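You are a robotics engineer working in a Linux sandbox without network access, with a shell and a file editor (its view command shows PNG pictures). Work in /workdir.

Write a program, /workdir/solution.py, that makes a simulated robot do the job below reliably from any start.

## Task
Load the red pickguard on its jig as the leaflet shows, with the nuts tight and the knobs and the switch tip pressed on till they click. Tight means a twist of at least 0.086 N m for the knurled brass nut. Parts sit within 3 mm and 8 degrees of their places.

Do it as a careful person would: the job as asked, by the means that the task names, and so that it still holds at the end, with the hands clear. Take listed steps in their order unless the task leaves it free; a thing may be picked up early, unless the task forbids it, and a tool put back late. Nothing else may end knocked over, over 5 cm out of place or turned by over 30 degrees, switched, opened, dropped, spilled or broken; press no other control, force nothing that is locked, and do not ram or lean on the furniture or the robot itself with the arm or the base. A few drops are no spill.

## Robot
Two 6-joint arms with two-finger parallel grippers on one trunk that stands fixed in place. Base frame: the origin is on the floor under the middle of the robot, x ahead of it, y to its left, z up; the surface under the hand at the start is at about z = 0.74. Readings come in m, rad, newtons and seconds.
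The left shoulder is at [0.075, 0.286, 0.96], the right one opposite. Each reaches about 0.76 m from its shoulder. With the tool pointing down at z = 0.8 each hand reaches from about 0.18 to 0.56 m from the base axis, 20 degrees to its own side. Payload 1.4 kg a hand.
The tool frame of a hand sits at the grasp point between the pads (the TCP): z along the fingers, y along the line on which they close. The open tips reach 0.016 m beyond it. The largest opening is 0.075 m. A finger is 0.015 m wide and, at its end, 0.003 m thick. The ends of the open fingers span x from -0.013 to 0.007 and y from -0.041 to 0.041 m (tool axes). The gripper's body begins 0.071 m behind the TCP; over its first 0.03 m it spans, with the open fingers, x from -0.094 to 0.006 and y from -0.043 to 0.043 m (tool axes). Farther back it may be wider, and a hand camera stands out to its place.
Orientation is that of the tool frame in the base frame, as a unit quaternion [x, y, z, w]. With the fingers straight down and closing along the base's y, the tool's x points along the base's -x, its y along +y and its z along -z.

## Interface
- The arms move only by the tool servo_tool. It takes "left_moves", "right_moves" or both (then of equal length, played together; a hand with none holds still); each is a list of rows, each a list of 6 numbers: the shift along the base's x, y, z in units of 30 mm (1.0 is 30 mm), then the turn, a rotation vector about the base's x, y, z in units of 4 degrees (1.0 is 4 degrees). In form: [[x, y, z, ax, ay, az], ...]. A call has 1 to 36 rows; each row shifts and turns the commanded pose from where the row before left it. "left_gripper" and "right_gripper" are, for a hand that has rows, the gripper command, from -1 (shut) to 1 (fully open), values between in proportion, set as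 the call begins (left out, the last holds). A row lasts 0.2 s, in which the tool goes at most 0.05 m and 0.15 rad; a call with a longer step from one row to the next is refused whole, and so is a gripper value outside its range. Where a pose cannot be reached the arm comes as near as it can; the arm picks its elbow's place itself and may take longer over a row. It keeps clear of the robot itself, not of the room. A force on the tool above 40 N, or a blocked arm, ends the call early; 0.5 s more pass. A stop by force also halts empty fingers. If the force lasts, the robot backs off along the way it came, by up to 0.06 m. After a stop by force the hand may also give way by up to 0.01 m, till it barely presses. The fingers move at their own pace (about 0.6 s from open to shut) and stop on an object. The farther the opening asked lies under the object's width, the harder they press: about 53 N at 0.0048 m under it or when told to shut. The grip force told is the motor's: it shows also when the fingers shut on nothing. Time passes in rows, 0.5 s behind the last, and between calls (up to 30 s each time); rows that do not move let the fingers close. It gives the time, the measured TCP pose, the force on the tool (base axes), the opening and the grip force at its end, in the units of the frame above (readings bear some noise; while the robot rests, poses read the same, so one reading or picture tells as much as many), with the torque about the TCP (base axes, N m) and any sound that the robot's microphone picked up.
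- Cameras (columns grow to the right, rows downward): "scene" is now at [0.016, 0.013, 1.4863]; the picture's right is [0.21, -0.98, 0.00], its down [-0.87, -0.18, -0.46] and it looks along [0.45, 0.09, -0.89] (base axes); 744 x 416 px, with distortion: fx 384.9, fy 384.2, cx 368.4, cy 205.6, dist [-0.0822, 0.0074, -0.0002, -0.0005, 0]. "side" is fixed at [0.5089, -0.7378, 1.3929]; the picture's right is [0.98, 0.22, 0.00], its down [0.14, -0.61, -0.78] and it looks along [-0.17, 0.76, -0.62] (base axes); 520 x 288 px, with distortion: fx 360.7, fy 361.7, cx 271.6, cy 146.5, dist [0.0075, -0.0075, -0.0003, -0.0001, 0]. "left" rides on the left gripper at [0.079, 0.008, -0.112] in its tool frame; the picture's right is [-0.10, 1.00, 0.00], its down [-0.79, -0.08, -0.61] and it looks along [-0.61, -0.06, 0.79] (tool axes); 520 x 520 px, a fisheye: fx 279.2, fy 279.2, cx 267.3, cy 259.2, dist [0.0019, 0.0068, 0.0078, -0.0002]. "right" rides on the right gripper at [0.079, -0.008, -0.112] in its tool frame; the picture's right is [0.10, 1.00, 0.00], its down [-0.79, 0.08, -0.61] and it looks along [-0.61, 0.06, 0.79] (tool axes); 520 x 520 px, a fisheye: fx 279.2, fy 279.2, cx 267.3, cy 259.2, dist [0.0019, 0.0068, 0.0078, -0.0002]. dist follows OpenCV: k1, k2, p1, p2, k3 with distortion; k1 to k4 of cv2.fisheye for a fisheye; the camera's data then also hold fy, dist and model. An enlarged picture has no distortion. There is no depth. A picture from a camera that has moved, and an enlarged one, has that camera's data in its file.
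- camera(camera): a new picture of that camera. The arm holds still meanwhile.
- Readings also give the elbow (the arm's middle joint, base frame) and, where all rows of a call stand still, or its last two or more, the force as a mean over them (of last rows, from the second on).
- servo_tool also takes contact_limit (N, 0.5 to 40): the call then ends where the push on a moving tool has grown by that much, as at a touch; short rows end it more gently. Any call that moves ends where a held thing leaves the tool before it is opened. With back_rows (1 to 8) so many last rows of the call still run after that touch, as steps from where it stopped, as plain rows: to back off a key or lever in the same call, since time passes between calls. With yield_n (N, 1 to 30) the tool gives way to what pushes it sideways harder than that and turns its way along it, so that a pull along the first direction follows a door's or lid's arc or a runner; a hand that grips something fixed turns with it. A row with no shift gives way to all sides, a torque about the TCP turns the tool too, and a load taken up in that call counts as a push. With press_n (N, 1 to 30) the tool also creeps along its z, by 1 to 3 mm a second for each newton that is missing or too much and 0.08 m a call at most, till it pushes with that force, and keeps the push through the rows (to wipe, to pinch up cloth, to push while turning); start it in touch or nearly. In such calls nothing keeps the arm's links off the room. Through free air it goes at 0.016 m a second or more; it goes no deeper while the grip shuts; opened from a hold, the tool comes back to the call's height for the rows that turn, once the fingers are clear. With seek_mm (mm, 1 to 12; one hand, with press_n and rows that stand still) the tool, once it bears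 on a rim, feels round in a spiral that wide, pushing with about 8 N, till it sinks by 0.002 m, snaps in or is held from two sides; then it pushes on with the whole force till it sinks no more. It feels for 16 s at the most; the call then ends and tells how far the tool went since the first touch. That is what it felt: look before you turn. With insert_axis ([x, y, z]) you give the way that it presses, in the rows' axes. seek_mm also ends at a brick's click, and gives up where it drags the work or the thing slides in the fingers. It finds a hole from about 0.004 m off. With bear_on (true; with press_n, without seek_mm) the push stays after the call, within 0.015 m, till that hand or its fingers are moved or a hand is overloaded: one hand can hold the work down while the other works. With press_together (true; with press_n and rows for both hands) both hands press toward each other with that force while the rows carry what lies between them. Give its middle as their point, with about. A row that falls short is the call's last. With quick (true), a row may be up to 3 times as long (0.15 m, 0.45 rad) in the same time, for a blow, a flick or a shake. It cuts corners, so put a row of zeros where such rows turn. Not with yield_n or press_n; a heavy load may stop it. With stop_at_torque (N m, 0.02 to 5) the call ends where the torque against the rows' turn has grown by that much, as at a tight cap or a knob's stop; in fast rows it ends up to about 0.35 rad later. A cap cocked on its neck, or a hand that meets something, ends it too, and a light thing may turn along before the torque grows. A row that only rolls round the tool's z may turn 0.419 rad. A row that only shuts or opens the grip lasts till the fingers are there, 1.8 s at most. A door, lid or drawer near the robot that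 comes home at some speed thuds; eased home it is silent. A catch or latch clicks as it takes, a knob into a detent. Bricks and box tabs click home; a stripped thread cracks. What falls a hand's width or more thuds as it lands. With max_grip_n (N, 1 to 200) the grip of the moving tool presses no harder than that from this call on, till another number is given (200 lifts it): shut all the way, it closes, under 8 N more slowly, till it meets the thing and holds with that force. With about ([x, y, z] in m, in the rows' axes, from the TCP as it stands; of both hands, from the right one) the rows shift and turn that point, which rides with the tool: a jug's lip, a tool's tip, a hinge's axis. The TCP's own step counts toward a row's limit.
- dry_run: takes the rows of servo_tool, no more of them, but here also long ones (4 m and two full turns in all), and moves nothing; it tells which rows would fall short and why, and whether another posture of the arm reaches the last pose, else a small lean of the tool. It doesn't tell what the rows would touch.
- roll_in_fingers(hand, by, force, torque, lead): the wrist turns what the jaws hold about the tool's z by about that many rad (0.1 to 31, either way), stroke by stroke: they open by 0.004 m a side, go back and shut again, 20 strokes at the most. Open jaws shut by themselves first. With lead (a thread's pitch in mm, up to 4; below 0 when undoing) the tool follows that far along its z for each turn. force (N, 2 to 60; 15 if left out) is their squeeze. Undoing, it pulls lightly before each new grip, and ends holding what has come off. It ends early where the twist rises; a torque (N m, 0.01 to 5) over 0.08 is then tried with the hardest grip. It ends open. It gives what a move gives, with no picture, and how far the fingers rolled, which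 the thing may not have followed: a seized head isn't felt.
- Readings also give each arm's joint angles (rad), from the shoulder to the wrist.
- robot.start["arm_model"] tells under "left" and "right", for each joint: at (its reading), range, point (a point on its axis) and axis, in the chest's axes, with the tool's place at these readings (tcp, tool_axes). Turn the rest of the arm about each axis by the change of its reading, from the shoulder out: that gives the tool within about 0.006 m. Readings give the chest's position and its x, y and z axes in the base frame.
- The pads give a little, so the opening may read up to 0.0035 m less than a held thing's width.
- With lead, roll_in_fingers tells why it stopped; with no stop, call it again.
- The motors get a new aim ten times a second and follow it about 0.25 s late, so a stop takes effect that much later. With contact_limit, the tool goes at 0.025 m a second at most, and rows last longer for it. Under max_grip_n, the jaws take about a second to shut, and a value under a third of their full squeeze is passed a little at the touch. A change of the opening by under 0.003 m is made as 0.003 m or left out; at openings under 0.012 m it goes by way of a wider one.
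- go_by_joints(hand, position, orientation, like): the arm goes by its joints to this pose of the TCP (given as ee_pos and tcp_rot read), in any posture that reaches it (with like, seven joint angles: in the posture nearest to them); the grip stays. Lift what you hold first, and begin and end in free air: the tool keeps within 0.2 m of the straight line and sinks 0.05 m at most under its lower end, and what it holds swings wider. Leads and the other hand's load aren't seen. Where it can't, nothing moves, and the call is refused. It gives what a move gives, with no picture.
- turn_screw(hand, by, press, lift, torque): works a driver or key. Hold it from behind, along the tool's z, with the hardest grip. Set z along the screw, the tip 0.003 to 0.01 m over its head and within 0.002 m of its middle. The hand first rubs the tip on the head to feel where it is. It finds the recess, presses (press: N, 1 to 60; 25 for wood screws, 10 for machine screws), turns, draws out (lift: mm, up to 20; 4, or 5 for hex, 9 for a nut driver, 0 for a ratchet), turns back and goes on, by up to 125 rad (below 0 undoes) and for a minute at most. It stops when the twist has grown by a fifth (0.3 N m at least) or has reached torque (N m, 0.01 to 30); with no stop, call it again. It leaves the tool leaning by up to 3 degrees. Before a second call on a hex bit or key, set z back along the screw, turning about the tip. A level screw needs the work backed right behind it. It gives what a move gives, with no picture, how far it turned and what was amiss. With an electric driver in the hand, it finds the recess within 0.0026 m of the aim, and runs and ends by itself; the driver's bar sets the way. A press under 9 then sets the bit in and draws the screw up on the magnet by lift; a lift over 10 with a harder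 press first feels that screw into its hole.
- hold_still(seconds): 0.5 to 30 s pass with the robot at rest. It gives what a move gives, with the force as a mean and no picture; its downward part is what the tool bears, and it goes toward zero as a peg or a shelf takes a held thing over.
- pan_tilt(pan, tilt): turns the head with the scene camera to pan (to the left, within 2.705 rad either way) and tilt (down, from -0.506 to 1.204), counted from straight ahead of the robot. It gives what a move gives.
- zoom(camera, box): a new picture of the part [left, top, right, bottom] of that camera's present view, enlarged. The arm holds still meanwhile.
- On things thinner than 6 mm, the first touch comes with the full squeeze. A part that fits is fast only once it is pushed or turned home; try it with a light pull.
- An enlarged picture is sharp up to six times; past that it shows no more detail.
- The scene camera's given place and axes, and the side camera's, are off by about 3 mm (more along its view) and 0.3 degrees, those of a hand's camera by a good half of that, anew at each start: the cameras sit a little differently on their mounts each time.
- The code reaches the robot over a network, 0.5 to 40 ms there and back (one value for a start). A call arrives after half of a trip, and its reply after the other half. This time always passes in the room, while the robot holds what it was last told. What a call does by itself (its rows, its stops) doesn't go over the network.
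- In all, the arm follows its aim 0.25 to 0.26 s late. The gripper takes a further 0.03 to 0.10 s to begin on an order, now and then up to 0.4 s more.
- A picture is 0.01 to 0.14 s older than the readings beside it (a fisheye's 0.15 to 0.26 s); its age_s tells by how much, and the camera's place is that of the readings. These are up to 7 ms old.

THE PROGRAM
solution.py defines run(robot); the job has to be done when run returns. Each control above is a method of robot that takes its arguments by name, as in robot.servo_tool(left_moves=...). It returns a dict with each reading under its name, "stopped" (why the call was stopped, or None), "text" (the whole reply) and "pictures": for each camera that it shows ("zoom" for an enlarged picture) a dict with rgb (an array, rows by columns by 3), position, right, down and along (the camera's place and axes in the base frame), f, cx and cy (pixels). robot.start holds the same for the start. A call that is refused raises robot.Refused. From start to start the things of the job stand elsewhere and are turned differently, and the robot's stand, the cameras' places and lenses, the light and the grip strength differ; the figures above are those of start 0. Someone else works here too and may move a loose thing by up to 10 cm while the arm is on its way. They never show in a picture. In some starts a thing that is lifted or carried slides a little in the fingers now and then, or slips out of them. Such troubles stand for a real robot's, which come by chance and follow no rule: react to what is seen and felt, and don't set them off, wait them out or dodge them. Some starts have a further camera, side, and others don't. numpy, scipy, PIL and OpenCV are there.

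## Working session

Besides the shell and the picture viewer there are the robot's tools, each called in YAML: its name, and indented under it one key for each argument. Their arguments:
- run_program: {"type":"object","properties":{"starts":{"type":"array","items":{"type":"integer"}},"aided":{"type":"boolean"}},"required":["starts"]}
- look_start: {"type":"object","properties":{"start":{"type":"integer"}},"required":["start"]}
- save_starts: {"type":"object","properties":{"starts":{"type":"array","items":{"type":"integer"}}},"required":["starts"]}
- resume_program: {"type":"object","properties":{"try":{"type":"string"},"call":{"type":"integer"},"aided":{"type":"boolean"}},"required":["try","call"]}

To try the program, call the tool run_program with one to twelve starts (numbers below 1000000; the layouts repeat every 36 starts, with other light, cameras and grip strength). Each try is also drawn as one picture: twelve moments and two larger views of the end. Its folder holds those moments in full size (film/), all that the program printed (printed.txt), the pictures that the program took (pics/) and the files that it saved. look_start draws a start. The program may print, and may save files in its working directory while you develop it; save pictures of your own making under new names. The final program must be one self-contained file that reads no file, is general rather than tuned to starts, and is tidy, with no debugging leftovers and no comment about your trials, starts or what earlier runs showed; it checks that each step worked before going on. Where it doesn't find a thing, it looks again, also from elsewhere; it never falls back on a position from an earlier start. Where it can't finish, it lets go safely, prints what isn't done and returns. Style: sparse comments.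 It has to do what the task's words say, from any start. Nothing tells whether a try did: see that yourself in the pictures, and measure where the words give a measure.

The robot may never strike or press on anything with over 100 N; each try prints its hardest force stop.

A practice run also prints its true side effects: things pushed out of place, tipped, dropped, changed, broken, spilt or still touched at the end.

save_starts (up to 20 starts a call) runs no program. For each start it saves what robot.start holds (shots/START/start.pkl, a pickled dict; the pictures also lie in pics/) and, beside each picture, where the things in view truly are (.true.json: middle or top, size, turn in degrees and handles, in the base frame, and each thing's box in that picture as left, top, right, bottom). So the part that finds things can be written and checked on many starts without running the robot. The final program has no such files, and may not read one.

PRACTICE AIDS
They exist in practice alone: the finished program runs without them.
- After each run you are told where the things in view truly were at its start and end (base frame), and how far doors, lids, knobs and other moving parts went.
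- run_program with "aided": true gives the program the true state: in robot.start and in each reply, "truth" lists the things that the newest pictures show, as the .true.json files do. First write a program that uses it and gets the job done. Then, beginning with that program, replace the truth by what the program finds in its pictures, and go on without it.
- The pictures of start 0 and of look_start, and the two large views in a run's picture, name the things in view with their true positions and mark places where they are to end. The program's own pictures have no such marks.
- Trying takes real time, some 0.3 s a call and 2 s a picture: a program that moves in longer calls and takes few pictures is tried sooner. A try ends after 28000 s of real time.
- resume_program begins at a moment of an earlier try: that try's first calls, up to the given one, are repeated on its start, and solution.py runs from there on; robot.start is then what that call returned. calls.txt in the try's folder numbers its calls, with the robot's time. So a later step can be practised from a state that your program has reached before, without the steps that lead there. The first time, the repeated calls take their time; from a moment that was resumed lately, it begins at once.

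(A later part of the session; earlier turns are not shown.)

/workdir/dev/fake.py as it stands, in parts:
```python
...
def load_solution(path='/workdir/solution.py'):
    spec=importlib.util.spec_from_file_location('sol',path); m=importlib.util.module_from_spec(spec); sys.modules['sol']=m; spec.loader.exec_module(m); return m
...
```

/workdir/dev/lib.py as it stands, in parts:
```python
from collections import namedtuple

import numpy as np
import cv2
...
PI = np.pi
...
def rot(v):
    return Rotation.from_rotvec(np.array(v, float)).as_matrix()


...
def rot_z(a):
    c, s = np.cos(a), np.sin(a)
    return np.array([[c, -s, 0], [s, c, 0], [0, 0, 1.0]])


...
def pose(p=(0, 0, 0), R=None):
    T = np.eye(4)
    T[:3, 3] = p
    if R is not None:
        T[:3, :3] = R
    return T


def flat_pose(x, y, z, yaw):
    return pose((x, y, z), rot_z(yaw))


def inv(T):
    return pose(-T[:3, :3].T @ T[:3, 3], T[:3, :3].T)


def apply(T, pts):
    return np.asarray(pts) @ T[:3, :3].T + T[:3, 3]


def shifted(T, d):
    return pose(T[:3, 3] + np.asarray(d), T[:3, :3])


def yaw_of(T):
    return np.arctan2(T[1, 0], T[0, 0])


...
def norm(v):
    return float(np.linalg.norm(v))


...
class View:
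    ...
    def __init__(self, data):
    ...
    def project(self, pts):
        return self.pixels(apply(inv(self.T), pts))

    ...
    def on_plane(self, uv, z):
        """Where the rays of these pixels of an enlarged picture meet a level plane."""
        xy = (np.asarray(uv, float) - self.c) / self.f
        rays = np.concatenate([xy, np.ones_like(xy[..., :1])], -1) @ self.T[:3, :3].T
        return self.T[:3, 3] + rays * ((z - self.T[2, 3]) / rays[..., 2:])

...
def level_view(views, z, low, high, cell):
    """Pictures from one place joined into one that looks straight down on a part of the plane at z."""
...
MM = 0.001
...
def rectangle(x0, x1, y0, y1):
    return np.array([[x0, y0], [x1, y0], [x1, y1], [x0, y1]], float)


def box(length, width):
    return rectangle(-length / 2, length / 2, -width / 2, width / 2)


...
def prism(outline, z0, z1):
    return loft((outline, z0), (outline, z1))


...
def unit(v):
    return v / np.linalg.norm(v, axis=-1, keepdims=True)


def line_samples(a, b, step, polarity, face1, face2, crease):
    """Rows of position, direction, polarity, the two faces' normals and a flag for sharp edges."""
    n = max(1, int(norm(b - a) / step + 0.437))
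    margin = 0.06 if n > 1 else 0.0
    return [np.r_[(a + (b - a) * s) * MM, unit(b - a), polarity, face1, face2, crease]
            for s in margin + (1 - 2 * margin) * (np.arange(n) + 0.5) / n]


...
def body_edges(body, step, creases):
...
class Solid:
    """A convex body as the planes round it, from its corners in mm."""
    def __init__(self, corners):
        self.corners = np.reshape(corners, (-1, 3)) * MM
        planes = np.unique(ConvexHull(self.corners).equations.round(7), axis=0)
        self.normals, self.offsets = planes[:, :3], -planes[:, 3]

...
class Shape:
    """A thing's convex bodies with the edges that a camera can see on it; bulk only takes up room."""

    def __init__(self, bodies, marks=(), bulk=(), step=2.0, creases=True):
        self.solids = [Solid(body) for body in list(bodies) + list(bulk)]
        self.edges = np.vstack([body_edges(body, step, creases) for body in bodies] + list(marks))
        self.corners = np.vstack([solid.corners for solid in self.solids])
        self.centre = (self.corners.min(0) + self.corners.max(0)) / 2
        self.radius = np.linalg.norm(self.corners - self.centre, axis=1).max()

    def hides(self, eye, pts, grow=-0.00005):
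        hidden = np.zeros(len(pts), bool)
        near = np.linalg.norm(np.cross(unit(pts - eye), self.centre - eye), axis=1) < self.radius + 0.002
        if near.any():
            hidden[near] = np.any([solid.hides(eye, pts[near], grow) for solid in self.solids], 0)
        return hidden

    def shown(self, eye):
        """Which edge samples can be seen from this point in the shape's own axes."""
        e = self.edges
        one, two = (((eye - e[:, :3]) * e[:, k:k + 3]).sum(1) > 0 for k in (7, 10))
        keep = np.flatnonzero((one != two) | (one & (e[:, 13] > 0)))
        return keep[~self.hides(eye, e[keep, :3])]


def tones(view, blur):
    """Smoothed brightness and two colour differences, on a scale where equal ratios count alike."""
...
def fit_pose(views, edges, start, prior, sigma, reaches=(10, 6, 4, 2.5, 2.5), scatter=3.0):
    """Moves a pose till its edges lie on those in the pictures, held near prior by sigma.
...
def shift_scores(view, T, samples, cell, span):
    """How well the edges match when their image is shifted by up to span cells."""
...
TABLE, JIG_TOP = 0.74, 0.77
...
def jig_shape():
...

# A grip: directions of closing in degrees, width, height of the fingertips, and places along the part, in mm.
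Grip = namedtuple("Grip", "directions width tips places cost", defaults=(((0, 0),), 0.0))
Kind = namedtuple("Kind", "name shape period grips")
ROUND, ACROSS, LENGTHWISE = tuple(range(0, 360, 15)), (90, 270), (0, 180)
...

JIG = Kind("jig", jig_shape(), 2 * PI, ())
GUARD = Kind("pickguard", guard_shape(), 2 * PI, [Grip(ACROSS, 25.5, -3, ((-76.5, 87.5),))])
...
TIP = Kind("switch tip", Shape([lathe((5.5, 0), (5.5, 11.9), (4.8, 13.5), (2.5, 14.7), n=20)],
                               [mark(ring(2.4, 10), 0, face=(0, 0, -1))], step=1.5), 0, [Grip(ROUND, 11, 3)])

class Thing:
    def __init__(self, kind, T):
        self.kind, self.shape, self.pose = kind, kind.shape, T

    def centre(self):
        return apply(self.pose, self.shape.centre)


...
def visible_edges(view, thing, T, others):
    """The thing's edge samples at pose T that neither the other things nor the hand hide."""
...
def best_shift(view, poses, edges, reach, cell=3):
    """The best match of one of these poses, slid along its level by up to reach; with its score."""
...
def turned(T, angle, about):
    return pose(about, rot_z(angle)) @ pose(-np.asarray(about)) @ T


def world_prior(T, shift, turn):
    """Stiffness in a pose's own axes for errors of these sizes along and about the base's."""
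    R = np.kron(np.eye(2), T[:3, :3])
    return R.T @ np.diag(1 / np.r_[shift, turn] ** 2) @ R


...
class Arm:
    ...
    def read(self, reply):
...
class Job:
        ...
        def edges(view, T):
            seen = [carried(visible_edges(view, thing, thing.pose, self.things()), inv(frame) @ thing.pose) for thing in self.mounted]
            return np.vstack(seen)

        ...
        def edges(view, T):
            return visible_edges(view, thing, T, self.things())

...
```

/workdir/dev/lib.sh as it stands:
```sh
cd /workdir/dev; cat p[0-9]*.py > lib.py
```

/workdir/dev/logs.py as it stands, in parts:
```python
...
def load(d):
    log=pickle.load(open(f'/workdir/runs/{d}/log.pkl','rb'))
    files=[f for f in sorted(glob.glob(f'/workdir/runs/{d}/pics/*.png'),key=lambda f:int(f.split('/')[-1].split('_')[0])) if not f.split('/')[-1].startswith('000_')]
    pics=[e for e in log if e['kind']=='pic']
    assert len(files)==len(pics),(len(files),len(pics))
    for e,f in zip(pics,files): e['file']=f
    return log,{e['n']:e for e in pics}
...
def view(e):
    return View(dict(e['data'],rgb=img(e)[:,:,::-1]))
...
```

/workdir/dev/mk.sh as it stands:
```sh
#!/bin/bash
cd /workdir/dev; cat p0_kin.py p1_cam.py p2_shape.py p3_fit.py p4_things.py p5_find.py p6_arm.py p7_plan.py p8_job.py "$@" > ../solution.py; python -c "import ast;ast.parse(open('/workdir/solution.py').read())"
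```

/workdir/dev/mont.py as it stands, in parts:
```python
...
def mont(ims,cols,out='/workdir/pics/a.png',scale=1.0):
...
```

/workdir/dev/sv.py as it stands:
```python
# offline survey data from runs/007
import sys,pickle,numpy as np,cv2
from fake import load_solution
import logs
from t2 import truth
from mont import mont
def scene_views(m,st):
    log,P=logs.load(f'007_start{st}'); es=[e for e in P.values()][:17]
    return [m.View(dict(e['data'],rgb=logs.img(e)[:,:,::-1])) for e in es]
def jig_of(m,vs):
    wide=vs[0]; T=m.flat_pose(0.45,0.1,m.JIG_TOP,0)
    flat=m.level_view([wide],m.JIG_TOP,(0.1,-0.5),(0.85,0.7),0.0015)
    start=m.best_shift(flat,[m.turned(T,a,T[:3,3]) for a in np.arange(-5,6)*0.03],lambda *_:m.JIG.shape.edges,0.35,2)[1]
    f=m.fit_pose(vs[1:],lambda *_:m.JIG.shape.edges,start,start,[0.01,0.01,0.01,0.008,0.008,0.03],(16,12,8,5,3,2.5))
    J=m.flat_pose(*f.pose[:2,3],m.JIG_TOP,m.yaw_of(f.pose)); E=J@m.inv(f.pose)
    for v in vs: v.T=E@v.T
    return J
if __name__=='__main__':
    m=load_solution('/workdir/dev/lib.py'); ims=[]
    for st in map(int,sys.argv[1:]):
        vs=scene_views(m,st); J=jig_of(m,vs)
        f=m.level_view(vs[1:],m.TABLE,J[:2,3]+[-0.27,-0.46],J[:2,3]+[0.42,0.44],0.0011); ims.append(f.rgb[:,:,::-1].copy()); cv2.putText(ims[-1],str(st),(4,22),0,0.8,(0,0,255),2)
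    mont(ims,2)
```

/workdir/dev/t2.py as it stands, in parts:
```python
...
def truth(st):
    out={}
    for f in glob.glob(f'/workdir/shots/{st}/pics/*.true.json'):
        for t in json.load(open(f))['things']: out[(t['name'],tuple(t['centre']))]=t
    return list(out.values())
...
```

View /workdir/pics/a.png

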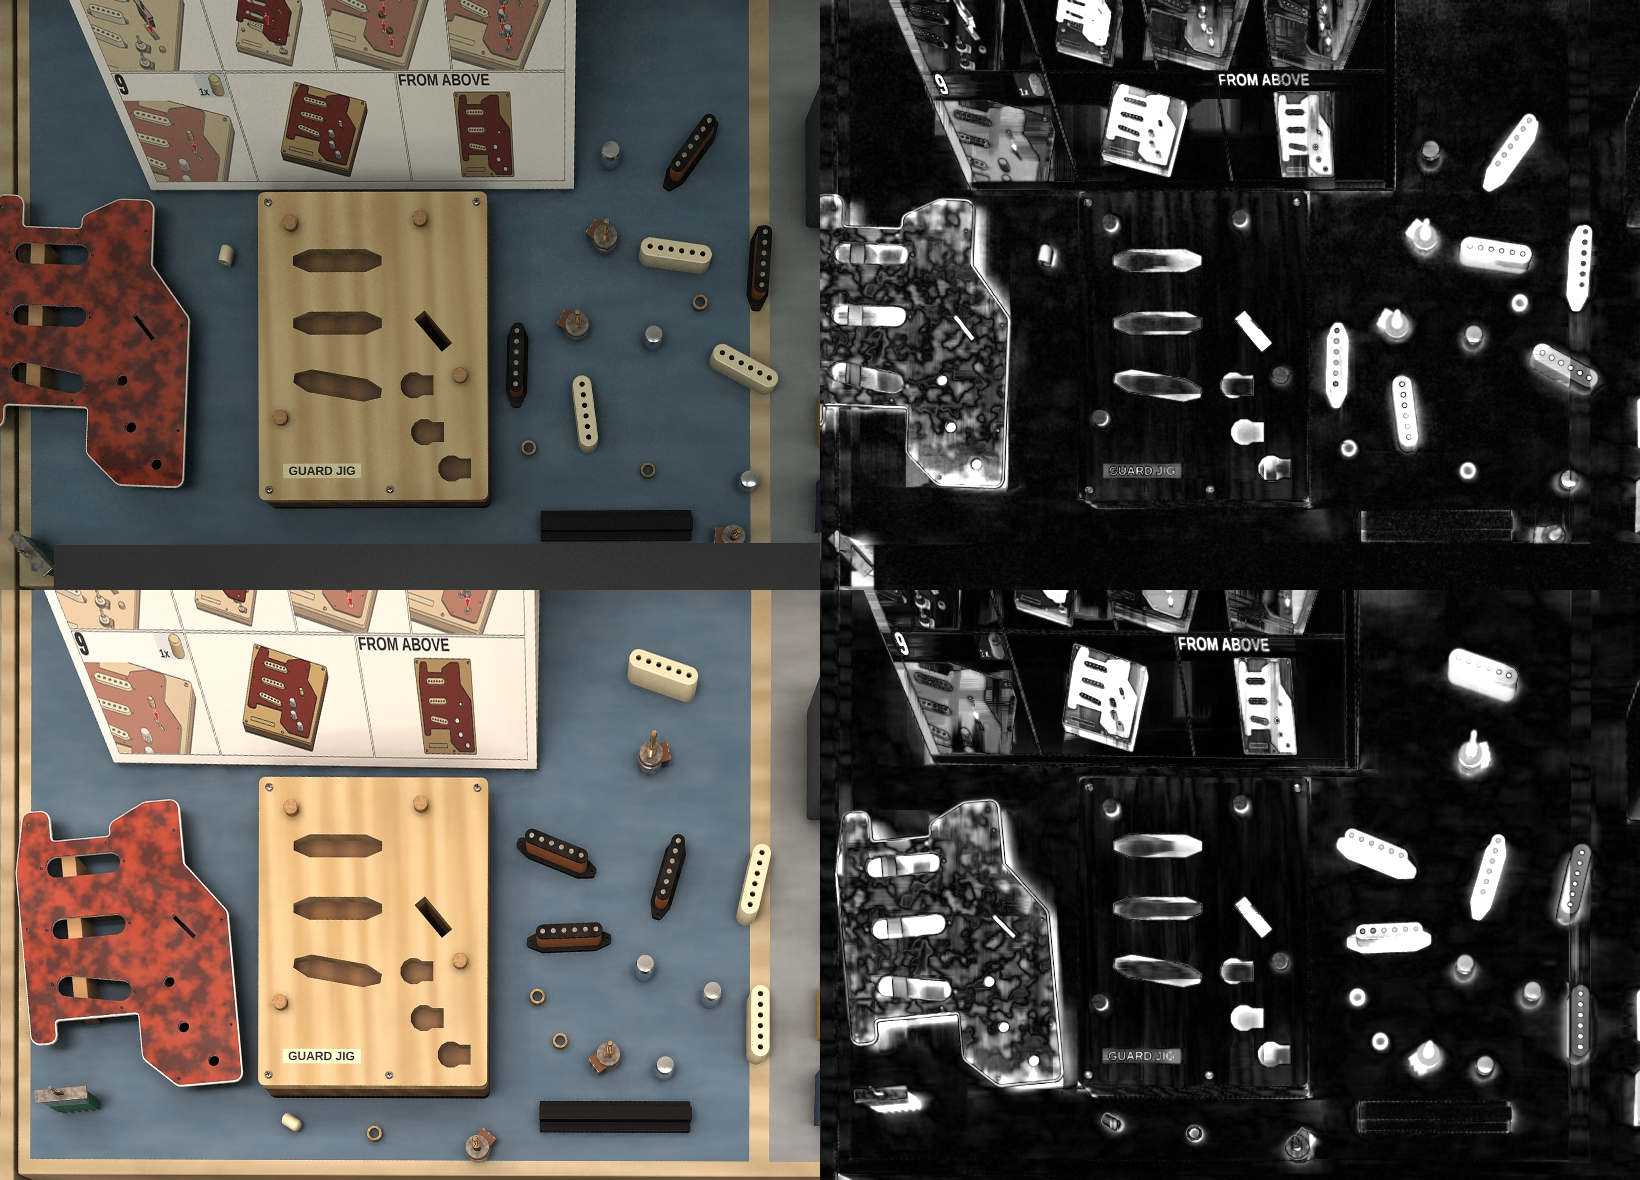

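```bash
cd /workdir/dev; python - <<'E'
import re
s=open('p2_shape.py').read()
s=s.replace('''    def __init__(self, bodies, marks=(), bulk=(), step=2.0, creases=True):
        self.solids = [Solid(body) for body in list(bodies) + list(bulk)]
        self.edges = np.vstack([body_edges(body, step, creases) for body in bodies] + list(marks))
        self.corners = np.vstack([solid.corners for solid in self.solids])
        self.centre = (self.corners.min(0) + self.corners.max(0)) / 2
        self.radius = np.linalg.norm(self.corners - self.centre, axis=1).max()
''','''    def __init__(self, bodies, marks=(), bulk=(), step=2.0, creases=True):
        self.solids = [Solid(body) for body in list(bodies) + list(bulk)]
        self.edges = np.vstack([body_edges(body, step, creases) for body in bodies] + list(marks))
        self.measure()

    def measure(self):
        self.corners = np.vstack([solid.corners for solid in self.solids])
        self.centre = (self.corners.min(0) + self.corners.max(0)) / 2
        self.radius = np.linalg.norm(self.corners - self.centre, axis=1).max()

    def moved(self, T):
        shape = copy(self)
        shape.solids = [Solid(apply(T, solid.corners) / MM) for solid in self.solids]
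        shape.edges = self.edges.copy()
        for k in (0, 3, 7, 10):
            shape.edges[:, k:k + 3] = self.edges[:, k:k + 3] @ T[:3, :3].T + (k == 0) * T[:3, 3]
        shape.measure()
        return shape
''')
open('p2_shape.py','w').write(s)
s=open('p0_kin.py').read()
s=s.replace("from collections import namedtuple\n","from collections import namedtuple\nfrom copy import copy\n")
open('p0_kin.py','w').write(s)
s=open('p4_things.py').read()
s=s.replace('''Kind = namedtuple("Kind", "name shape period grips")''','''# A part that has fallen over is a kind of its own: upright is the kind that it is of, and rest its pose as it lies.
Kind = namedtuple("Kind", "name shape period grips upright rest", defaults=((), None, None))''')
s=s.replace('''JIG = Kind("jig", jig_shape(), 2 * PI, ())''','''JIG = Kind("jig", jig_shape(), 2 * PI)
LEAFLET = Kind("leaflet", leaflet_shape(), 2 * PI)
STAND = Kind("stand", Shape([prism(box(196, 124), 0, 22)]), 2 * PI)
BAR = Kind("bar", Shape([prism(box(152, 30), 0, 12)], creases=False, step=4.0), PI)''')
s=s.replace('''# A grip: directions''','''def leaflet_shape():
    face = np.array([[0, -211, 0], [153, -211, 261], [153, 211, 261], [0, 211, 0]], float)
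    normal = unit(np.array([-261, 0, 153.0]))
    rim = [row for a, b in zip(face, np.roll(face, -1, 0)) for row in line_samples(a, b, 8.0, 1, normal, normal, 1)]
    depths = (0, 4, 10, 18, 28, 40, 60, 90, 120, 153)
    slices = [[[x, y, z] for x in pair for y in (-211, 211) for z in (-1, x * 261 / 153)] for pair in zip(depths, depths[1:])]
    return Shape([], [np.array(rim)], bulk=slices + [prism(rectangle(153, 200, -211, 211), 0, 261)])


def lying(kind, tilt, period, grips):
    R = rot(np.radians(tilt))
    corners = kind.shape.corners @ R.T
    rest = pose(-np.r_[(corners.min(0) + corners.max(0))[:2] / 2, corners[:, 2].min()], R)
    return Kind("lying " + kind.name, kind.shape.moved(rest), period, grips, kind, rest)


# A grip: directions''')
s=s.replace('''

class Thing:''','''
LYING_TIP = lying(TIP, (0, 90, 0), 2 * PI, [Grip(ACROSS, 11, 1, ((0, 0), (2, 0), (4, 0), (6, 0)))])


class Thing:''')
open('p4_things.py','w').write(s)
E
cat > p5b_detect.py <<'E'


def silhouette(view, shape, T, corner=(0, 0), size=None):
    mask = np.zeros(size or (view.h, view.w), np.uint8)
    for solid in shape.solids:
        uv = np.clip(view.project(apply(T, solid.corners)) - corner, -2e4, 2e4)
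        cv2.fillConvexPoly(mask, cv2.convexHull(np.round(uv * 8).astype(np.int32)), 1, shift=3)
    return mask


def widened(mask, cells):
    return cv2.dilate(mask, cv2.getStructuringElement(cv2.MORPH_ELLIPSE, (2 * cells + 1,) * 2))


def running_median(image, reach, axis):
    pad = [(reach * (k == axis),) * 2 for k in range(3)]
    window = np.sort(np.lib.stride_tricks.sliding_window_view(np.pad(image, pad, constant_values=np.nan), 2 * reach + 1, axis))
    return np.nan_to_num(np.take_along_axis(window, np.isfinite(window).sum(-1, keepdims=True) // 2, -1)[..., 0], nan=9.0)


def standing_out(flat, bare):
    """From 0 to 1, how unlike the bench a pixel is, whose colour runs in stripes along or across it."""
    image = tones(flat, 0.7)
    bench, gaps = np.where(bare[..., None] > 0, image, np.nan), []
    for axis, sparse in enumerate((bench[::6], bench[:, ::6])):
        usual = cv2.resize(running_median(sparse, 15, axis), (flat.w, flat.h), interpolation=cv2.INTER_NEAREST)
        gaps.append(np.linalg.norm((image - usual) * np.float32([1, 1.5, 2]), axis=-1))
    return np.clip((np.minimum(*gaps) - 0.08) / 0.2, 0, 1) * bare


def window(image, centre, half):
    return cv2.getRectSubPix(image, (2 * half + 1,) * 2, tuple(map(float, centre)))


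def match_kind(flat, odd, kind, uv, span):
    """The best pose for this kind near a pixel of the level picture, by its edges and by the patch that it covers."""
    best, point = (-1.0, None), flat.on_plane(uv, TABLE + kind.shape.centre[2])
    half = int(1.3 * kind.shape.radius / flat.cell) + 6
    patch = window(odd, uv, half + span)
    for yaw in np.arange(0, kind.period or 0.01, min(0.003 / kind.shape.radius, 0.3)):
        T = flat_pose(*(point - rot_z(yaw) @ kind.shape.centre)[:2], TABLE, yaw)
        inside = silhouette(flat, kind.shape, T, uv - half, (2 * half + 1,) * 2)
        round_it = widened(inside, 5) - widened(inside, 1)
        scores = cv2.matchTemplate(patch, (inside / inside.sum() - round_it / round_it.sum()).astype(np.float32), cv2.TM_CCORR)
        if scores.max() + 1.2 < max(best[0], 1.4):
            continue
        samples = kind.shape.edges[kind.shape.shown(apply(inv(T), flat.T[:3, 3]))]
        scores += 2 * cv2.GaussianBlur(shift_scores(flat, T, samples[::1 + len(samples) // 120], 1, span), (0, 0), 0.6)
        row, column = np.unravel_index(scores.argmax(), scores.shape)
        if scores[row, column] > best[0]:
            best = (float(scores[row, column]), shifted(T, flat.on_plane(uv + [column - span, row - span], point[2]) - point))
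    return best
E
cat > t20.py <<'E'
from sv import *
import time
np.set_printoptions(precision=2,suppress=True,linewidth=200)
m=load_solution('/workdir/dev/lib.py'); ims=[]; rec=[]
K={'coil':m.COIL,'cover':m.COVER,'potentiometer':m.POT,'switch':m.SWITCH,'nut':m.NUT,'knob':m.KNOB}
for st in map(int,sys.argv[1:]):
    vs=scene_views(m,st); J=jig_of(m,vs); t0=time.time()
    f=m.level_view(vs[1:],m.TABLE,J[:2,3]+[-0.24,-0.46],J[:2,3]+[0.36,0.44],0.001)
    known=[m.Thing(m.JIG,J)]
    for kind,T,turns,reach in ((m.GUARD,J@m.pose((0,0.24,-0.008)),np.arange(-12,13)*0.03,0.1),(m.LEAFLET,J@m.pose((0.18,0.02,-0.03)),np.arange(-6,7)*0.02,0.07),(m.BAR,J@m.flat_pose(-0.17,-0.235,-0.03,np.pi/2),np.arange(-6,7)*0.04,0.05)):
        th=m.Thing(kind,T); E=lambda v,T:m.visible_edges(v,th,T,known)
        s,T=m.best_shift(f,[m.turned(T,a,T[:3,3]) for a in turns],E,reach,2)
        fit=m.fit_pose([f],E,T,T,m.world_prior(T,[0.005,0.005,0.0005],[0.002,0.002,0.05]),(6,4,2.5,2.5)); th.pose=fit.pose; known.append(th)
        print(st,kind.name,'%.2f %.2f'%(s,fit.support),fit.count,(fit.pose-J)[:3,3]*1000,'%.2f'%m.yaw_of(fit.pose))
    slab=m.Shape([m.prism(m.rectangle(-200,163,-435,435),798,863)],step=1000)
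    hid=m.silhouette(f,slab,np.eye(4))
    for th in known: hid|=m.silhouette(f,th.shape,th.pose)
    bare=(1-m.widened(hid,2))*f.covered.astype(np.uint8); odd=m.standing_out(f,bare).astype(np.float32)
    print(time.time()-t0)
    im=f.rgb[:,:,::-1].copy(); im[bare==0]//=3; ims+=[im,(odd*255).astype(np.uint8)]
mont(ims,2,scale=0.85)
E
bash lib.sh; python t20.py 0 1 2 5 6 9 15 17 | grep -v '^[0-9]\.'; python t20.py 5 2 >/dev/null
```

```text
0 pickguard 0.57 0.74 489 [-36.22 249.66  -8.76] 0.02
0 leaflet 0.72 0.80 87 [177.57   9.03 -29.84] -0.01
0 bar 0.77 0.47 96 [-168.93 -236.03  -30.  ] 1.57
1 pickguard 0.56 0.67 489 [ -0.02 247.87  -8.7 ] 0.00
1 leaflet 0.75 0.82 84 [179.36  21.5  -29.83] -0.03
1 bar 0.75 0.44 96 [-138.76 -237.42  -30.  ] 1.54
2 pickguard 0.58 0.72 489 [-10.44 241.08  -8.65] 0.09
2 leaflet 0.69 0.80 82 [184.54  55.38 -29.87] -0.01
2 bar 0.74 0.38 96 [-169.04 -235.43  -30.01] 1.60
5 pickguard 0.57 0.77 489 [  8.93 281.91  -8.78] -0.04
5 leaflet 0.70 0.82 88 [171.04  17.73 -29.74] 0.01
5 bar 0.73 0.46 96 [-168.07 -236.59  -30.01] 1.58
6 pickguard 0.57 0.75 489 [  0.51 247.93  -8.71] -0.00
6 leaflet 0.72 0.82 85 [175.12  -0.18 -29.83] -0.00
6 bar 0.76 0.43 96 [-168.53 -235.76  -30.01] 1.59
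9 pickguard 0.58 0.69 489 [ -1.84 240.94  -8.46] 0.15
9 leaflet 0.58 0.67 82 [176.67  -2.13 -29.99] -0.01
9 bar 0.73 0.47 96 [-171.88 -234.85  -30.  ] 1.56
15 pickguard 0.60 0.64 489 [  1.9  243.64  -8.55] -0.03
15 leaflet 0.39 0.26 60 [167.28 -28.16 -30.01] -0.10
15 bar 0.74 0.44 96 [-165.66 -236.62  -29.99] 1.57
17 pickguard 0.58 0.70 489 [  0.88 247.97  -8.57] -0.00
17 leaflet 0.63 0.70 81 [178.7   16.27 -29.97] -0.04
17 bar 0.75 0.45 96 [-167.25 -235.54  -29.99] 1.57
```

View /workdir/pics/a.png

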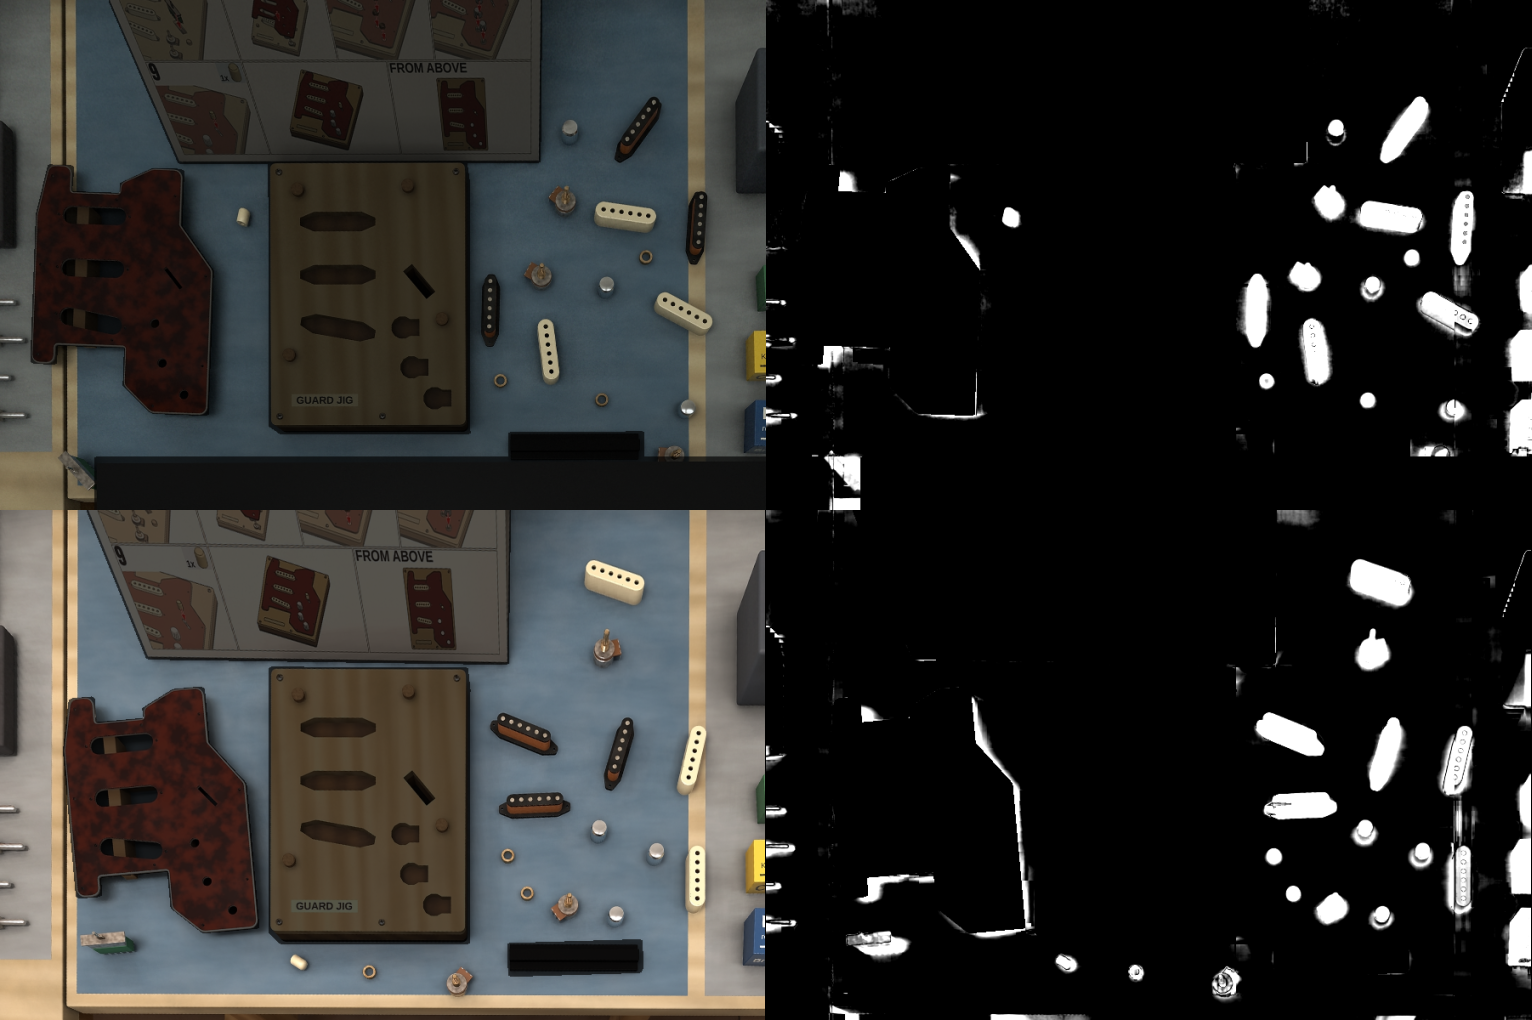

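```bash
cd /workdir/dev; python - <<'E'
s=open('t20.py').read()
s=s.replace("        print(st,kind.name,","        if fit.support<0.4: print(st,kind.name,")
s=s[:s.index("    print(time.time()-t0)")]+'''    ref=m.tones(f,0.7)[m.silhouette(f,m.JIG.shape,J)>0]; ref=np.median(ref,0)
    n,lab,stats,cen=cv2.connectedComponentsWithStats(cv2.morphologyEx((odd>0.5).astype(np.uint8),cv2.MORPH_OPEN,np.ones((3,3),np.uint8)))
    im=f.rgb[:,:,::-1].copy(); TR=truth(st)
    for x,y,w,h,a in stats[1:]:
        if a<50: continue
        uv=np.array([x+w//2,y+h//2]); res=[]
        for kind in (m.COIL,m.COVER,m.SWITCH,m.POT,m.KNOB,m.NUT,m.LYING_TIP):
            area=m.silhouette(f,kind.shape,m.flat_pose(*f.on_plane(uv,0.74),0)).sum()
            if a<0.3*area: continue
            s,T=m.match_kind(f,odd,kind,uv,int(np.clip(max(w,h)/2-kind.shape.radius*700,5,50)))
            if T is None: continue
            th=m.Thing(kind,T); v=max(vs[1:],key=lambda v:np.minimum(v.project(th.centre()),[v.w,v.h]-v.project(th.centre())).min())
            fit=m.fit_pose([v],lambda v,T:m.visible_edges(v,th,T,known),T,T,m.world_prior(T,[0.002,0.002,0.0001],[0.001,0.001,0.08]),(4,3,2.5))
            sil=m.silhouette(f,kind.shape,fit.pose); px=m.tones(f,0.7)[cv2.erode(sil,np.ones((3,3),np.uint8))>0]-ref
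            true=[t for t in TR if np.hypot(*(np.array(t['centre'][:2])-fit.pose[:2,3]))<0.012]
            res.append((s+2*fit.support,s,fit.support,kind.name,np.r_[px.mean(0),px[:,0].std()] if len(px) else np.zeros(4),fit.pose,true[0]['name'].split()[-1] if true else '-'))
        res.sort(key=lambda r:-r[0]); rec.append((st,res))
        if res:
            r=res[0]; cv2.putText(im,'%s %.2f %.2f'%(r[3][-5:],r[1],r[2]),(int(min(x,760)),int(y)),0,0.4,(0,255,255),1)
    print(st,time.time()-t0); ims.append(im)
pickle.dump(rec,open('det.pkl','wb'))
mont(ims[:4],2)
'''
open('t20.py','w').write(s)
E
python t20.py 0 5 2 15 1 6 9 17; python - <<'E'
import pickle,numpy as np
np.set_printoptions(precision=2,suppress=True,linewidth=200)
rec=pickle.load(open('/workdir/dev/det.pkl','rb'))
G={}
for st,res in rec:
    if not res: continue
    r=res[0]; ok=r[6][:3]==r[3][:3]
    if ok: G.setdefault(r[3],[]).append(np.r_[r[1],r[2],r[0]-(res[1][0] if len(res)>1 else 0),r[4]])
    elif r[0]>1.8 or r[6]!='-': print(st,r[3],r[6],'%.2f %.2f'%r[1:3],r[4],r[5][:2,3],[(x[3],round(x[0],2)) for x in res[1:3]])
for k,v in G.items(): print(k,len(v),'\n ',np.min(v,0),'\n ',np.median(v,0),'\n ',np.max(v,0))
E
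```

```text
0 12.504883527755737
5 13.905994653701782
2 bar 0.74 0.38 96 [-169.04 -235.43  -30.01] 1.60
2 16.2848539352417
15 leaflet 0.39 0.26 60 [167.28 -28.16 -30.01] -0.10
15 12.192505359649658
1 11.721859455108643
6 13.799452066421509
9 13.945039749145508
17 13.942243576049805
0 lying switch tip - 1.95 0.51 [-0.12 -0.29  0.05  0.05] [ 0.59 -0.2 ] [('knob', 2.93), ('nut', 2.47)]
0 lying switch tip - 1.89 0.45 [-0.9  -0.47  0.04  0.12] [0.46 0.4 ] [('nut', 1.93), ('knob', 1.75)]
0 lying switch tip - 2.22 0.50 [-0.01 -0.15  0.02  0.24] [0.4  0.23] [('nut', 2.75), ('knob', 2.23)]
0 lying switch tip - 1.05 0.42 [-0.9  -0.4  -0.19  0.03] [ 0.4  -0.37] [('switch', 1.44), ('knob', 1.38)]
0 lying switch tip - 2.07 0.50 [ 0.02 -0.14  0.02  0.2 ] [0.4  0.23] [('nut', 2.72), ('knob', 2.32)]
0 lying switch tip - 1.38 0.43 [-0.56  0.26 -0.15  0.06] [ 0.29 -0.35] [('switch', 1.71), ('nut', 1.63)]
0 lying switch tip - 1.45 0.36 [-1.12 -0.46  0.04  0.19] [0.26 0.41] [('nut', 2.08), ('knob', 1.74)]
0 lying switch tip - 1.17 0.41 [-0.98 -0.64  0.08  0.07] [ 0.24 -0.35] [('switch', 1.69), ('nut', 1.56)]
0 lying switch tip knob 1.40 0.39 [ 0.09 -0.33  0.06  0.33] [ 0.25 -0.18] [('nut', 1.8)]
0 lying switch tip switch 1.42 0.49 [-0.22 -0.22  0.06  0.06] [0.2 0.4] [('nut', 1.85)]
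0 lying switch tip - 1.56 0.51 [-1.08 -0.49 -0.04  0.2 ] [0.2  0.39] [('nut', 2.12), ('knob', 1.8)]
5 lying switch tip knob 2.08 0.48 [-0.13 -0.29  0.06  0.08] [ 0.58 -0.04] [('knob', 2.98), ('nut', 2.6)]
5 lying switch tip - 0.85 0.49 [-1.08 -0.39  0.08  0.05] [ 0.51 -0.24] [('pot', 1.26), ('nut', 1.24)]
5 lying switch tip - 1.62 0.48 [-0.82 -0.33  0.04  0.12] [0.51 0.54] [('nut', 1.89), ('pot', 1.82)]
5 lying switch tip - 2.09 0.49 [ 0.01 -0.14  0.02  0.21] [0.47 0.34] [('nut', 2.58), ('knob', 2.39)]
5 lying switch tip - 1.40 0.35 [-0.86 -0.49  0.04  0.12] [0.43 0.39] [('pot', 1.5), ('nut', 1.49)]
5 knob - 1.89 0.54 [-0.27 -0.38  0.05  0.31] [ 0.39 -0.08] [('lying switch tip', 2.92), ('nut', 2.61)]
5 lying switch tip - 1.36 0.42 [-0.5   0.12 -0.09  0.14] [ 0.29 -0.25] [('switch', 1.88), ('pot', 1.76)]
5 lying switch tip - 1.49 0.47 [-1.04 -0.13  0.04  0.23] [0.31 0.56] [('nut', 2.06), ('knob', 2.05)]
5 lying switch tip - 1.15 0.33 [-0.38 -0.33  0.06  0.27] [0.28 0.62] [('nut', 1.52)]
5 lying switch tip - 1.21 0.47 [-0.67 -0.74  0.07  0.12] [ 0.25 -0.26] [('knob', 1.68), ('switch', 1.67)]
5 lying switch tip - 1.25 0.36 [-0.62 -0.16  0.09  0.11] [ 0.19 -0.14] [('nut', 1.71), ('knob', 1.53)]
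5 lying switch tip potentiometer 1.57 0.38 [-0.48 -0.11  0.05  0.19] [ 0.19 -0.16] [('nut', 2.24)]
5 lying switch tip - 1.00 0.45 [-0.83 -0.5   0.08  0.13] [ 0.2  -0.25] [('nut', 1.29)]
5 lying switch tip - 1.15 0.36 [-0.93 -0.09  0.03  0.12] [0.14 0.54] [('nut', 1.63), ('knob', 1.6)]
2 lying switch tip - 1.56 0.45 [-1.09 -0.45  0.05  0.16] [0.56 0.37] [('switch', 2.24), ('nut', 1.78)]
2 lying switch tip - 1.81 0.43 [-0.86 -0.46  0.05  0.21] [0.59 0.5 ] [('nut', 2.28), ('knob', 1.88)]
2 lying switch tip - 1.21 0.34 [-0.39 -0.32  0.06  0.3 ] [0.48 0.61] [('nut', 1.75)]
2 lying switch tip - 1.47 0.40 [-0.62  0.15 -0.1   0.11] [ 0.39 -0.26] [('switch', 1.8), ('pot', 1.77)]
2 knob - 1.89 0.63 [-0.3  -0.39  0.05  0.28] [ 0.42 -0.14] [('lying switch tip', 2.67), ('nut', 2.61)]
2 lying switch tip - 1.18 0.34 [-0.38 -0.32  0.06  0.29] [0.43 0.6 ] [('nut', 1.59), ('knob', 1.1)]
2 lying switch tip - 1.40 0.38 [-0.87 -0.26  0.05  0.46] [0.4  0.47] [('nut', 2.1), ('knob', 1.77)]
2 lying switch tip - 1.47 0.48 [-1.03 -0.47  0.04  0.27] [0.4  0.43] [('nut', 1.61)]
2 lying switch tip - 1.08 0.40 [-0.35 -0.32  0.06  0.27] [0.39 0.61] [('nut', 1.42)]
2 lying switch tip - 1.37 0.45 [-0.89 -0.57  0.08  0.06] [ 0.3  -0.25] [('nut', 1.59), ('knob', 1.59)]
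2 lying switch tip - 1.99 0.45 [ 0.1  -0.19  0.    0.11] [0.3  0.27] [('nut', 2.36), ('knob', 2.26)]
15 lying switch tip - 1.65 0.45 [-0.75 -0.46  0.04  0.17] [0.66 0.34] [('nut', 1.91)]
15 lying switch tip - 0.95 0.46 [-1.15 -0.32  0.07  0.04] [0.6  0.47] [('nut', 1.11), ('knob', 0.87)]
15 lying switch tip - 1.10 0.42 [-0.33 -0.31  0.06  0.27] [0.53 0.46] [('nut', 1.49)]
15 lying switch tip - 1.31 0.35 [-0.6   0.2  -0.12  0.1 ] [ 0.44 -0.41] [('pot', 1.47), ('switch', 1.45)]
15 knob - 1.59 0.54 [-0.33 -0.38  0.05  0.29] [ 0.46 -0.33] [('lying switch tip', 2.48), ('nut', 2.0)]
15 lying switch tip - 1.40 0.34 [-1.15 -0.47  0.04  0.23] [0.46 0.36] [('nut', 2.03), ('knob', 1.6)]
15 lying switch tip - 1.28 0.44 [-0.74 -0.18  0.06  0.45] [0.47 0.33] [('nut', 1.71)]
15 lying switch tip - 1.18 0.36 [-0.41 -0.33  0.06  0.28] [0.44 0.46] [('nut', 1.43), ('knob', 0.9)]
15 lying switch tip - 1.25 0.41 [-0.98 -0.61  0.08  0.07] [ 0.36 -0.4 ] [('switch', 1.51), ('pot', 1.49)]
15 lying switch tip - 1.32 0.39 [-0.47 -0.02  0.08  0.08] [ 0.34 -0.03] [('knob', 2.02), ('nut', 1.65)]
15 lying switch tip potentiometer 1.06 0.42 [-0.45 -0.09  0.04  0.18] [ 0.33 -0.04] [('nut', 1.75)]
15 lying switch tip - 2.32 0.51 [ 0.12 -0.18  0.01  0.12] [0.33 0.21] [('nut', 2.45), ('knob', 2.18)]
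15 lying switch tip - 1.17 0.41 [-1.01 -0.03  0.02  0.21] [0.29 0.39] [('nut', 1.58)]
1 lying switch tip - 1.94 0.48 [-0.84 -0.47  0.05  0.12] [0.55 0.45] [('nut', 2.0), ('knob', 1.75)]
1 switch - 1.55 0.49 [-0.8  -0.47  0.05  0.22] [0.48 0.3 ] [('lying switch tip', 2.27), ('nut', 1.74)]
1 lying switch tip - 0.98 0.48 [-0.88 -0.38 -0.14  0.04] [ 0.42 -0.31] [('switch', 1.43), ('knob', 1.35)]
1 knob - 1.88 0.56 [-0.3  -0.39  0.05  0.29] [ 0.42 -0.19] [('lying switch tip', 2.77), ('nut', 2.61)]
1 lying switch tip - 1.12 0.41 [-0.37 -0.33  0.06  0.32] [0.42 0.56] [('nut', 1.52)]
1 lying switch tip - 1.40 0.48 [-0.54  0.14 -0.09  0.09] [ 0.33 -0.3 ] [('pot', 1.64), ('switch', 1.62)]
1 nut - 1.40 0.39 [-1.08 -0.46  0.05  0.19] [0.35 0.46] [('lying switch tip', 2.14), ('knob', 1.63)]
1 lying switch tip - 1.31 0.44 [-0.92 -0.57  0.09  0.07] [ 0.25 -0.3 ] [('nut', 1.58), ('pot', 1.54)]
1 lying switch tip - 2.22 0.44 [ 0.01 -0.15  0.02  0.21] [0.28 0.28] [('nut', 2.73), ('knob', 2.22)]
1 nut - 0.77 0.58 [-0.5   0.07  0.23  0.23] [0.29 0.3 ] [('lying switch tip', 1.01)]
1 lying switch tip potentiometer 1.44 0.40 [-0.44 -0.1   0.05  0.18] [0.25 0.06] [('nut', 2.02)]
1 lying switch tip knob 1.69 0.41 [ 0.   -0.3   0.06  0.25] [ 0.24 -0.22] [('knob', 2.51), ('nut', 2.2)]
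6 lying switch tip - 1.86 0.47 [-0.83 -0.47  0.04  0.12] [0.56 0.4 ] [('nut', 2.04), ('knob', 1.62)]
6 lying switch tip - 1.31 0.34 [-0.96 -0.45  0.05  0.23] [0.51 0.27] [('knob', 1.5), ('nut', 1.48)]
6 lying switch tip - 1.17 0.43 [-0.31 -0.31  0.06  0.31] [0.43 0.51] [('nut', 1.51)]
6 lying switch tip - 1.35 0.43 [-0.53  0.28 -0.15  0.06] [ 0.34 -0.35] [('switch', 1.66), ('knob', 1.55)]
6 lying switch tip - 0.99 0.41 [-0.48 -0.32  0.06  0.33] [0.38 0.52] [('nut', 1.38), ('knob', 1.02)]
6 lying switch tip - 1.37 0.33 [-1.11 -0.46  0.05  0.23] [0.36 0.41] [('nut', 2.01), ('knob', 1.4)]
6 lying switch tip - 1.22 0.43 [-0.95 -0.59  0.08  0.08] [ 0.26 -0.35] [('switch', 1.68), ('knob', 1.59)]
6 lying switch tip - 1.95 0.55 [ 0.06 -0.15  0.02  0.12] [0.26 0.09] [('knob', 2.46), ('nut', 2.37)]
6 knob - 1.80 0.58 [-0.09 -0.26  0.05  0.3 ] [ 0.21 -0.17] [('lying switch tip', 2.69), ('nut', 2.28)]
9 lying switch tip - 1.43 0.46 [-0.63 -0.44  0.05  0.28] [0.64 0.31] [('nut', 1.96)]
9 lying switch tip - 1.24 0.34 [-0.72 -0.46  0.04  0.2 ] [0.63 0.17] [('nut', 1.52)]
9 lying switch tip - 1.47 0.45 [ 0.07 -0.15  0.01  0.32] [ 0.59 -0.41] [('nut', 2.01), ('knob', 1.94)]
9 lying switch tip - 1.17 0.39 [-0.47  0.4  -0.21  0.08] [ 0.48 -0.46] [('nut', 1.55), ('pot', 1.52)]
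9 nut - 0.79 0.59 [-0.54  0.05  0.21  0.2 ] [0.52 0.13] [('lying switch tip', 1.49)]
9 lying switch tip - 1.21 0.39 [-0.41 -0.32  0.05  0.31] [0.53 0.41] [('nut', 1.63)]
9 knob - 1.94 0.64 [-0.34 -0.39  0.04  0.3 ] [ 0.5  -0.19] [('lying switch tip', 3.09), ('nut', 2.79)]
9 lying switch tip - 1.22 0.37 [-0.42 -0.32  0.05  0.32] [0.48 0.4 ] [('nut', 1.6), ('knob', 1.14)]
9 lying switch tip - 1.41 0.44 [-0.83 -0.18  0.04  0.35] [0.46 0.26] [('nut', 2.06), ('knob', 1.72)]
9 lying switch tip - 1.15 0.49 [-0.98 -0.47  0.04  0.21] [0.46 0.22] [('nut', 1.66)]
9 lying switch tip knob 1.86 0.63 [-0.07 -0.29  0.05  0.07] [ 0.45 -0.17] [('knob', 3.06), ('nut', 2.84)]
9 lying switch tip - 1.13 0.39 [-0.42 -0.32  0.05  0.29] [0.44 0.41] [('nut', 1.45), ('knob', 1.04)]
9 lying switch tip knob 1.97 0.53 [-0.06 -0.29  0.05  0.12] [ 0.41 -0.29] [('knob', 2.98), ('nut', 2.79)]
9 lying switch tip - 1.26 0.49 [-0.88 -0.57  0.07  0.13] [ 0.35 -0.46] [('pot', 1.58), ('knob', 1.56)]
9 lying switch tip knob 1.03 0.36 [-0.63 -0.54  0.04  0.1 ] [ 0.4  -0.28] [('nut', 1.45)]
9 lying switch tip - 1.43 0.55 [-0.53 -0.02  0.07  0.11] [ 0.38 -0.35] [('pot', 2.41), ('knob', 2.13)]
9 lying switch tip - 2.02 0.43 [ 0.03 -0.16  0.01  0.29] [0.37 0.32] [('nut', 2.46), ('knob', 2.3)]
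9 lying switch tip potentiometer 1.35 0.38 [-0.47 -0.05  0.03  0.15] [ 0.34 -0.12] [('nut', 2.07)]
9 lying switch tip potentiometer 1.39 0.56 [-0.5   0.01  0.08  0.09] [ 0.34 -0.1 ] [('pot', 2.39), ('knob', 1.93)]
9 lying switch tip - 1.13 0.35 [-0.88 -0.07  0.02  0.2 ] [0.3  0.34] [('nut', 1.7), ('knob', 1.39)]
17 nut - 2.39 0.72 [-0.65 -0.17  0.03  0.28] [ 0.69 -0.04] [('lying switch tip', 3.34), ('knob', 2.1)]
17 lying switch tip - 1.77 0.52 [-0.77 -0.44  0.05  0.2 ] [0.65 0.5 ] [('nut', 2.19), ('knob', 1.69)]
17 lying switch tip - 1.52 0.48 [-1.05 -0.45  0.05  0.12] [0.61 0.37] [('nut', 1.86), ('knob', 1.54)]
17 lying switch tip - 1.25 0.42 [ 0.07 -0.16  0.02  0.37] [ 0.47 -0.21] [('pot', 1.76), ('switch', 1.76)]
17 lying switch tip - 1.16 0.42 [-0.31 -0.31  0.06  0.31] [0.53 0.61] [('nut', 1.73), ('knob', 1.11)]
17 lying switch tip - 1.19 0.46 [-0.32 -0.31  0.06  0.33] [0.48 0.6 ] [('nut', 1.63), ('knob', 1.27)]
17 nut - 1.38 0.40 [-1.22 -0.43  0.04  0.17] [0.46 0.51] [('lying switch tip', 2.1), ('knob', 1.88)]
17 lying switch tip - 1.34 0.39 [-0.88 -0.21  0.06  0.49] [0.46 0.48] [('nut', 1.76)]
17 lying switch tip - 1.13 0.41 [-0.46 -0.33  0.06  0.29] [0.43 0.61] [('nut', 1.6), ('knob', 0.99)]
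17 lying switch tip - 1.35 0.49 [-0.88 -0.56  0.08  0.05] [ 0.35 -0.25] [('knob', 1.67), ('nut', 1.67)]
17 lying switch tip - 1.21 0.39 [-0.68 -0.36  0.07  0.44] [0.39 0.38] [('nut', 1.46), ('pot', 1.46)]
17 lying switch tip - 1.32 0.60 [-0.24 -0.22  0.06  0.05] [0.36 0.5 ] [('nut', 1.58), ('knob', 1.39)]
17 lying switch tip - 1.82 0.56 [ 0.19 -0.15  0.02  0.07] [0.31 0.18] [('knob', 2.26), ('nut', 2.22)]
cover 24 
  [ 1.89  0.7   0.85 -0.09 -0.2  -0.01  0.23] 
  [ 2.08  0.78  1.18 -0.02 -0.15  0.02  0.3 ] 
  [ 2.32  0.83  1.51  0.07 -0.14  0.02  0.35]
coil 24 
  [ 1.97  0.7   0.67 -1.2  -0.27  0.06  0.23] 
  [ 2.36  0.75  1.06 -1.09 -0.14  0.07  0.28] 
  [ 2.54  0.8   1.5  -1.05 -0.09  0.08  0.32]
pot 19 
  [ 1.33  0.37  0.01 -0.58 -0.21  0.05  0.16] 
  [ 1.73  0.56  0.59 -0.5  -0.14  0.06  0.18] 
  [ 2.03  0.62  0.97 -0.4  -0.11  0.07  0.21]
knob 14 
  [ 1.48  0.45  0.   -0.34 -0.4   0.05  0.24] 
  [ 1.84  0.56  0.2  -0.23 -0.38  0.05  0.31] 
  [ 1.93  0.61  0.86 -0.06 -0.26  0.06  0.4 ]
nut 22 
  [ 1.54  0.48  0.05 -0.65 -0.24  0.02  0.17] 
  [ 2.37  0.7   0.71 -0.57 -0.19  0.03  0.24] 
  [ 2.48  0.74  0.89 -0.51 -0.16  0.05  0.29]
switch 7 
  [ 1.34  0.59  0.19 -0.63 -0.34 -0.03  0.28] 
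  [ 1.68  0.64  0.52 -0.53 -0.3   0.01  0.33] 
  [ 1.93  0.73  0.86 -0.34 -0.22  0.03  0.39]
```

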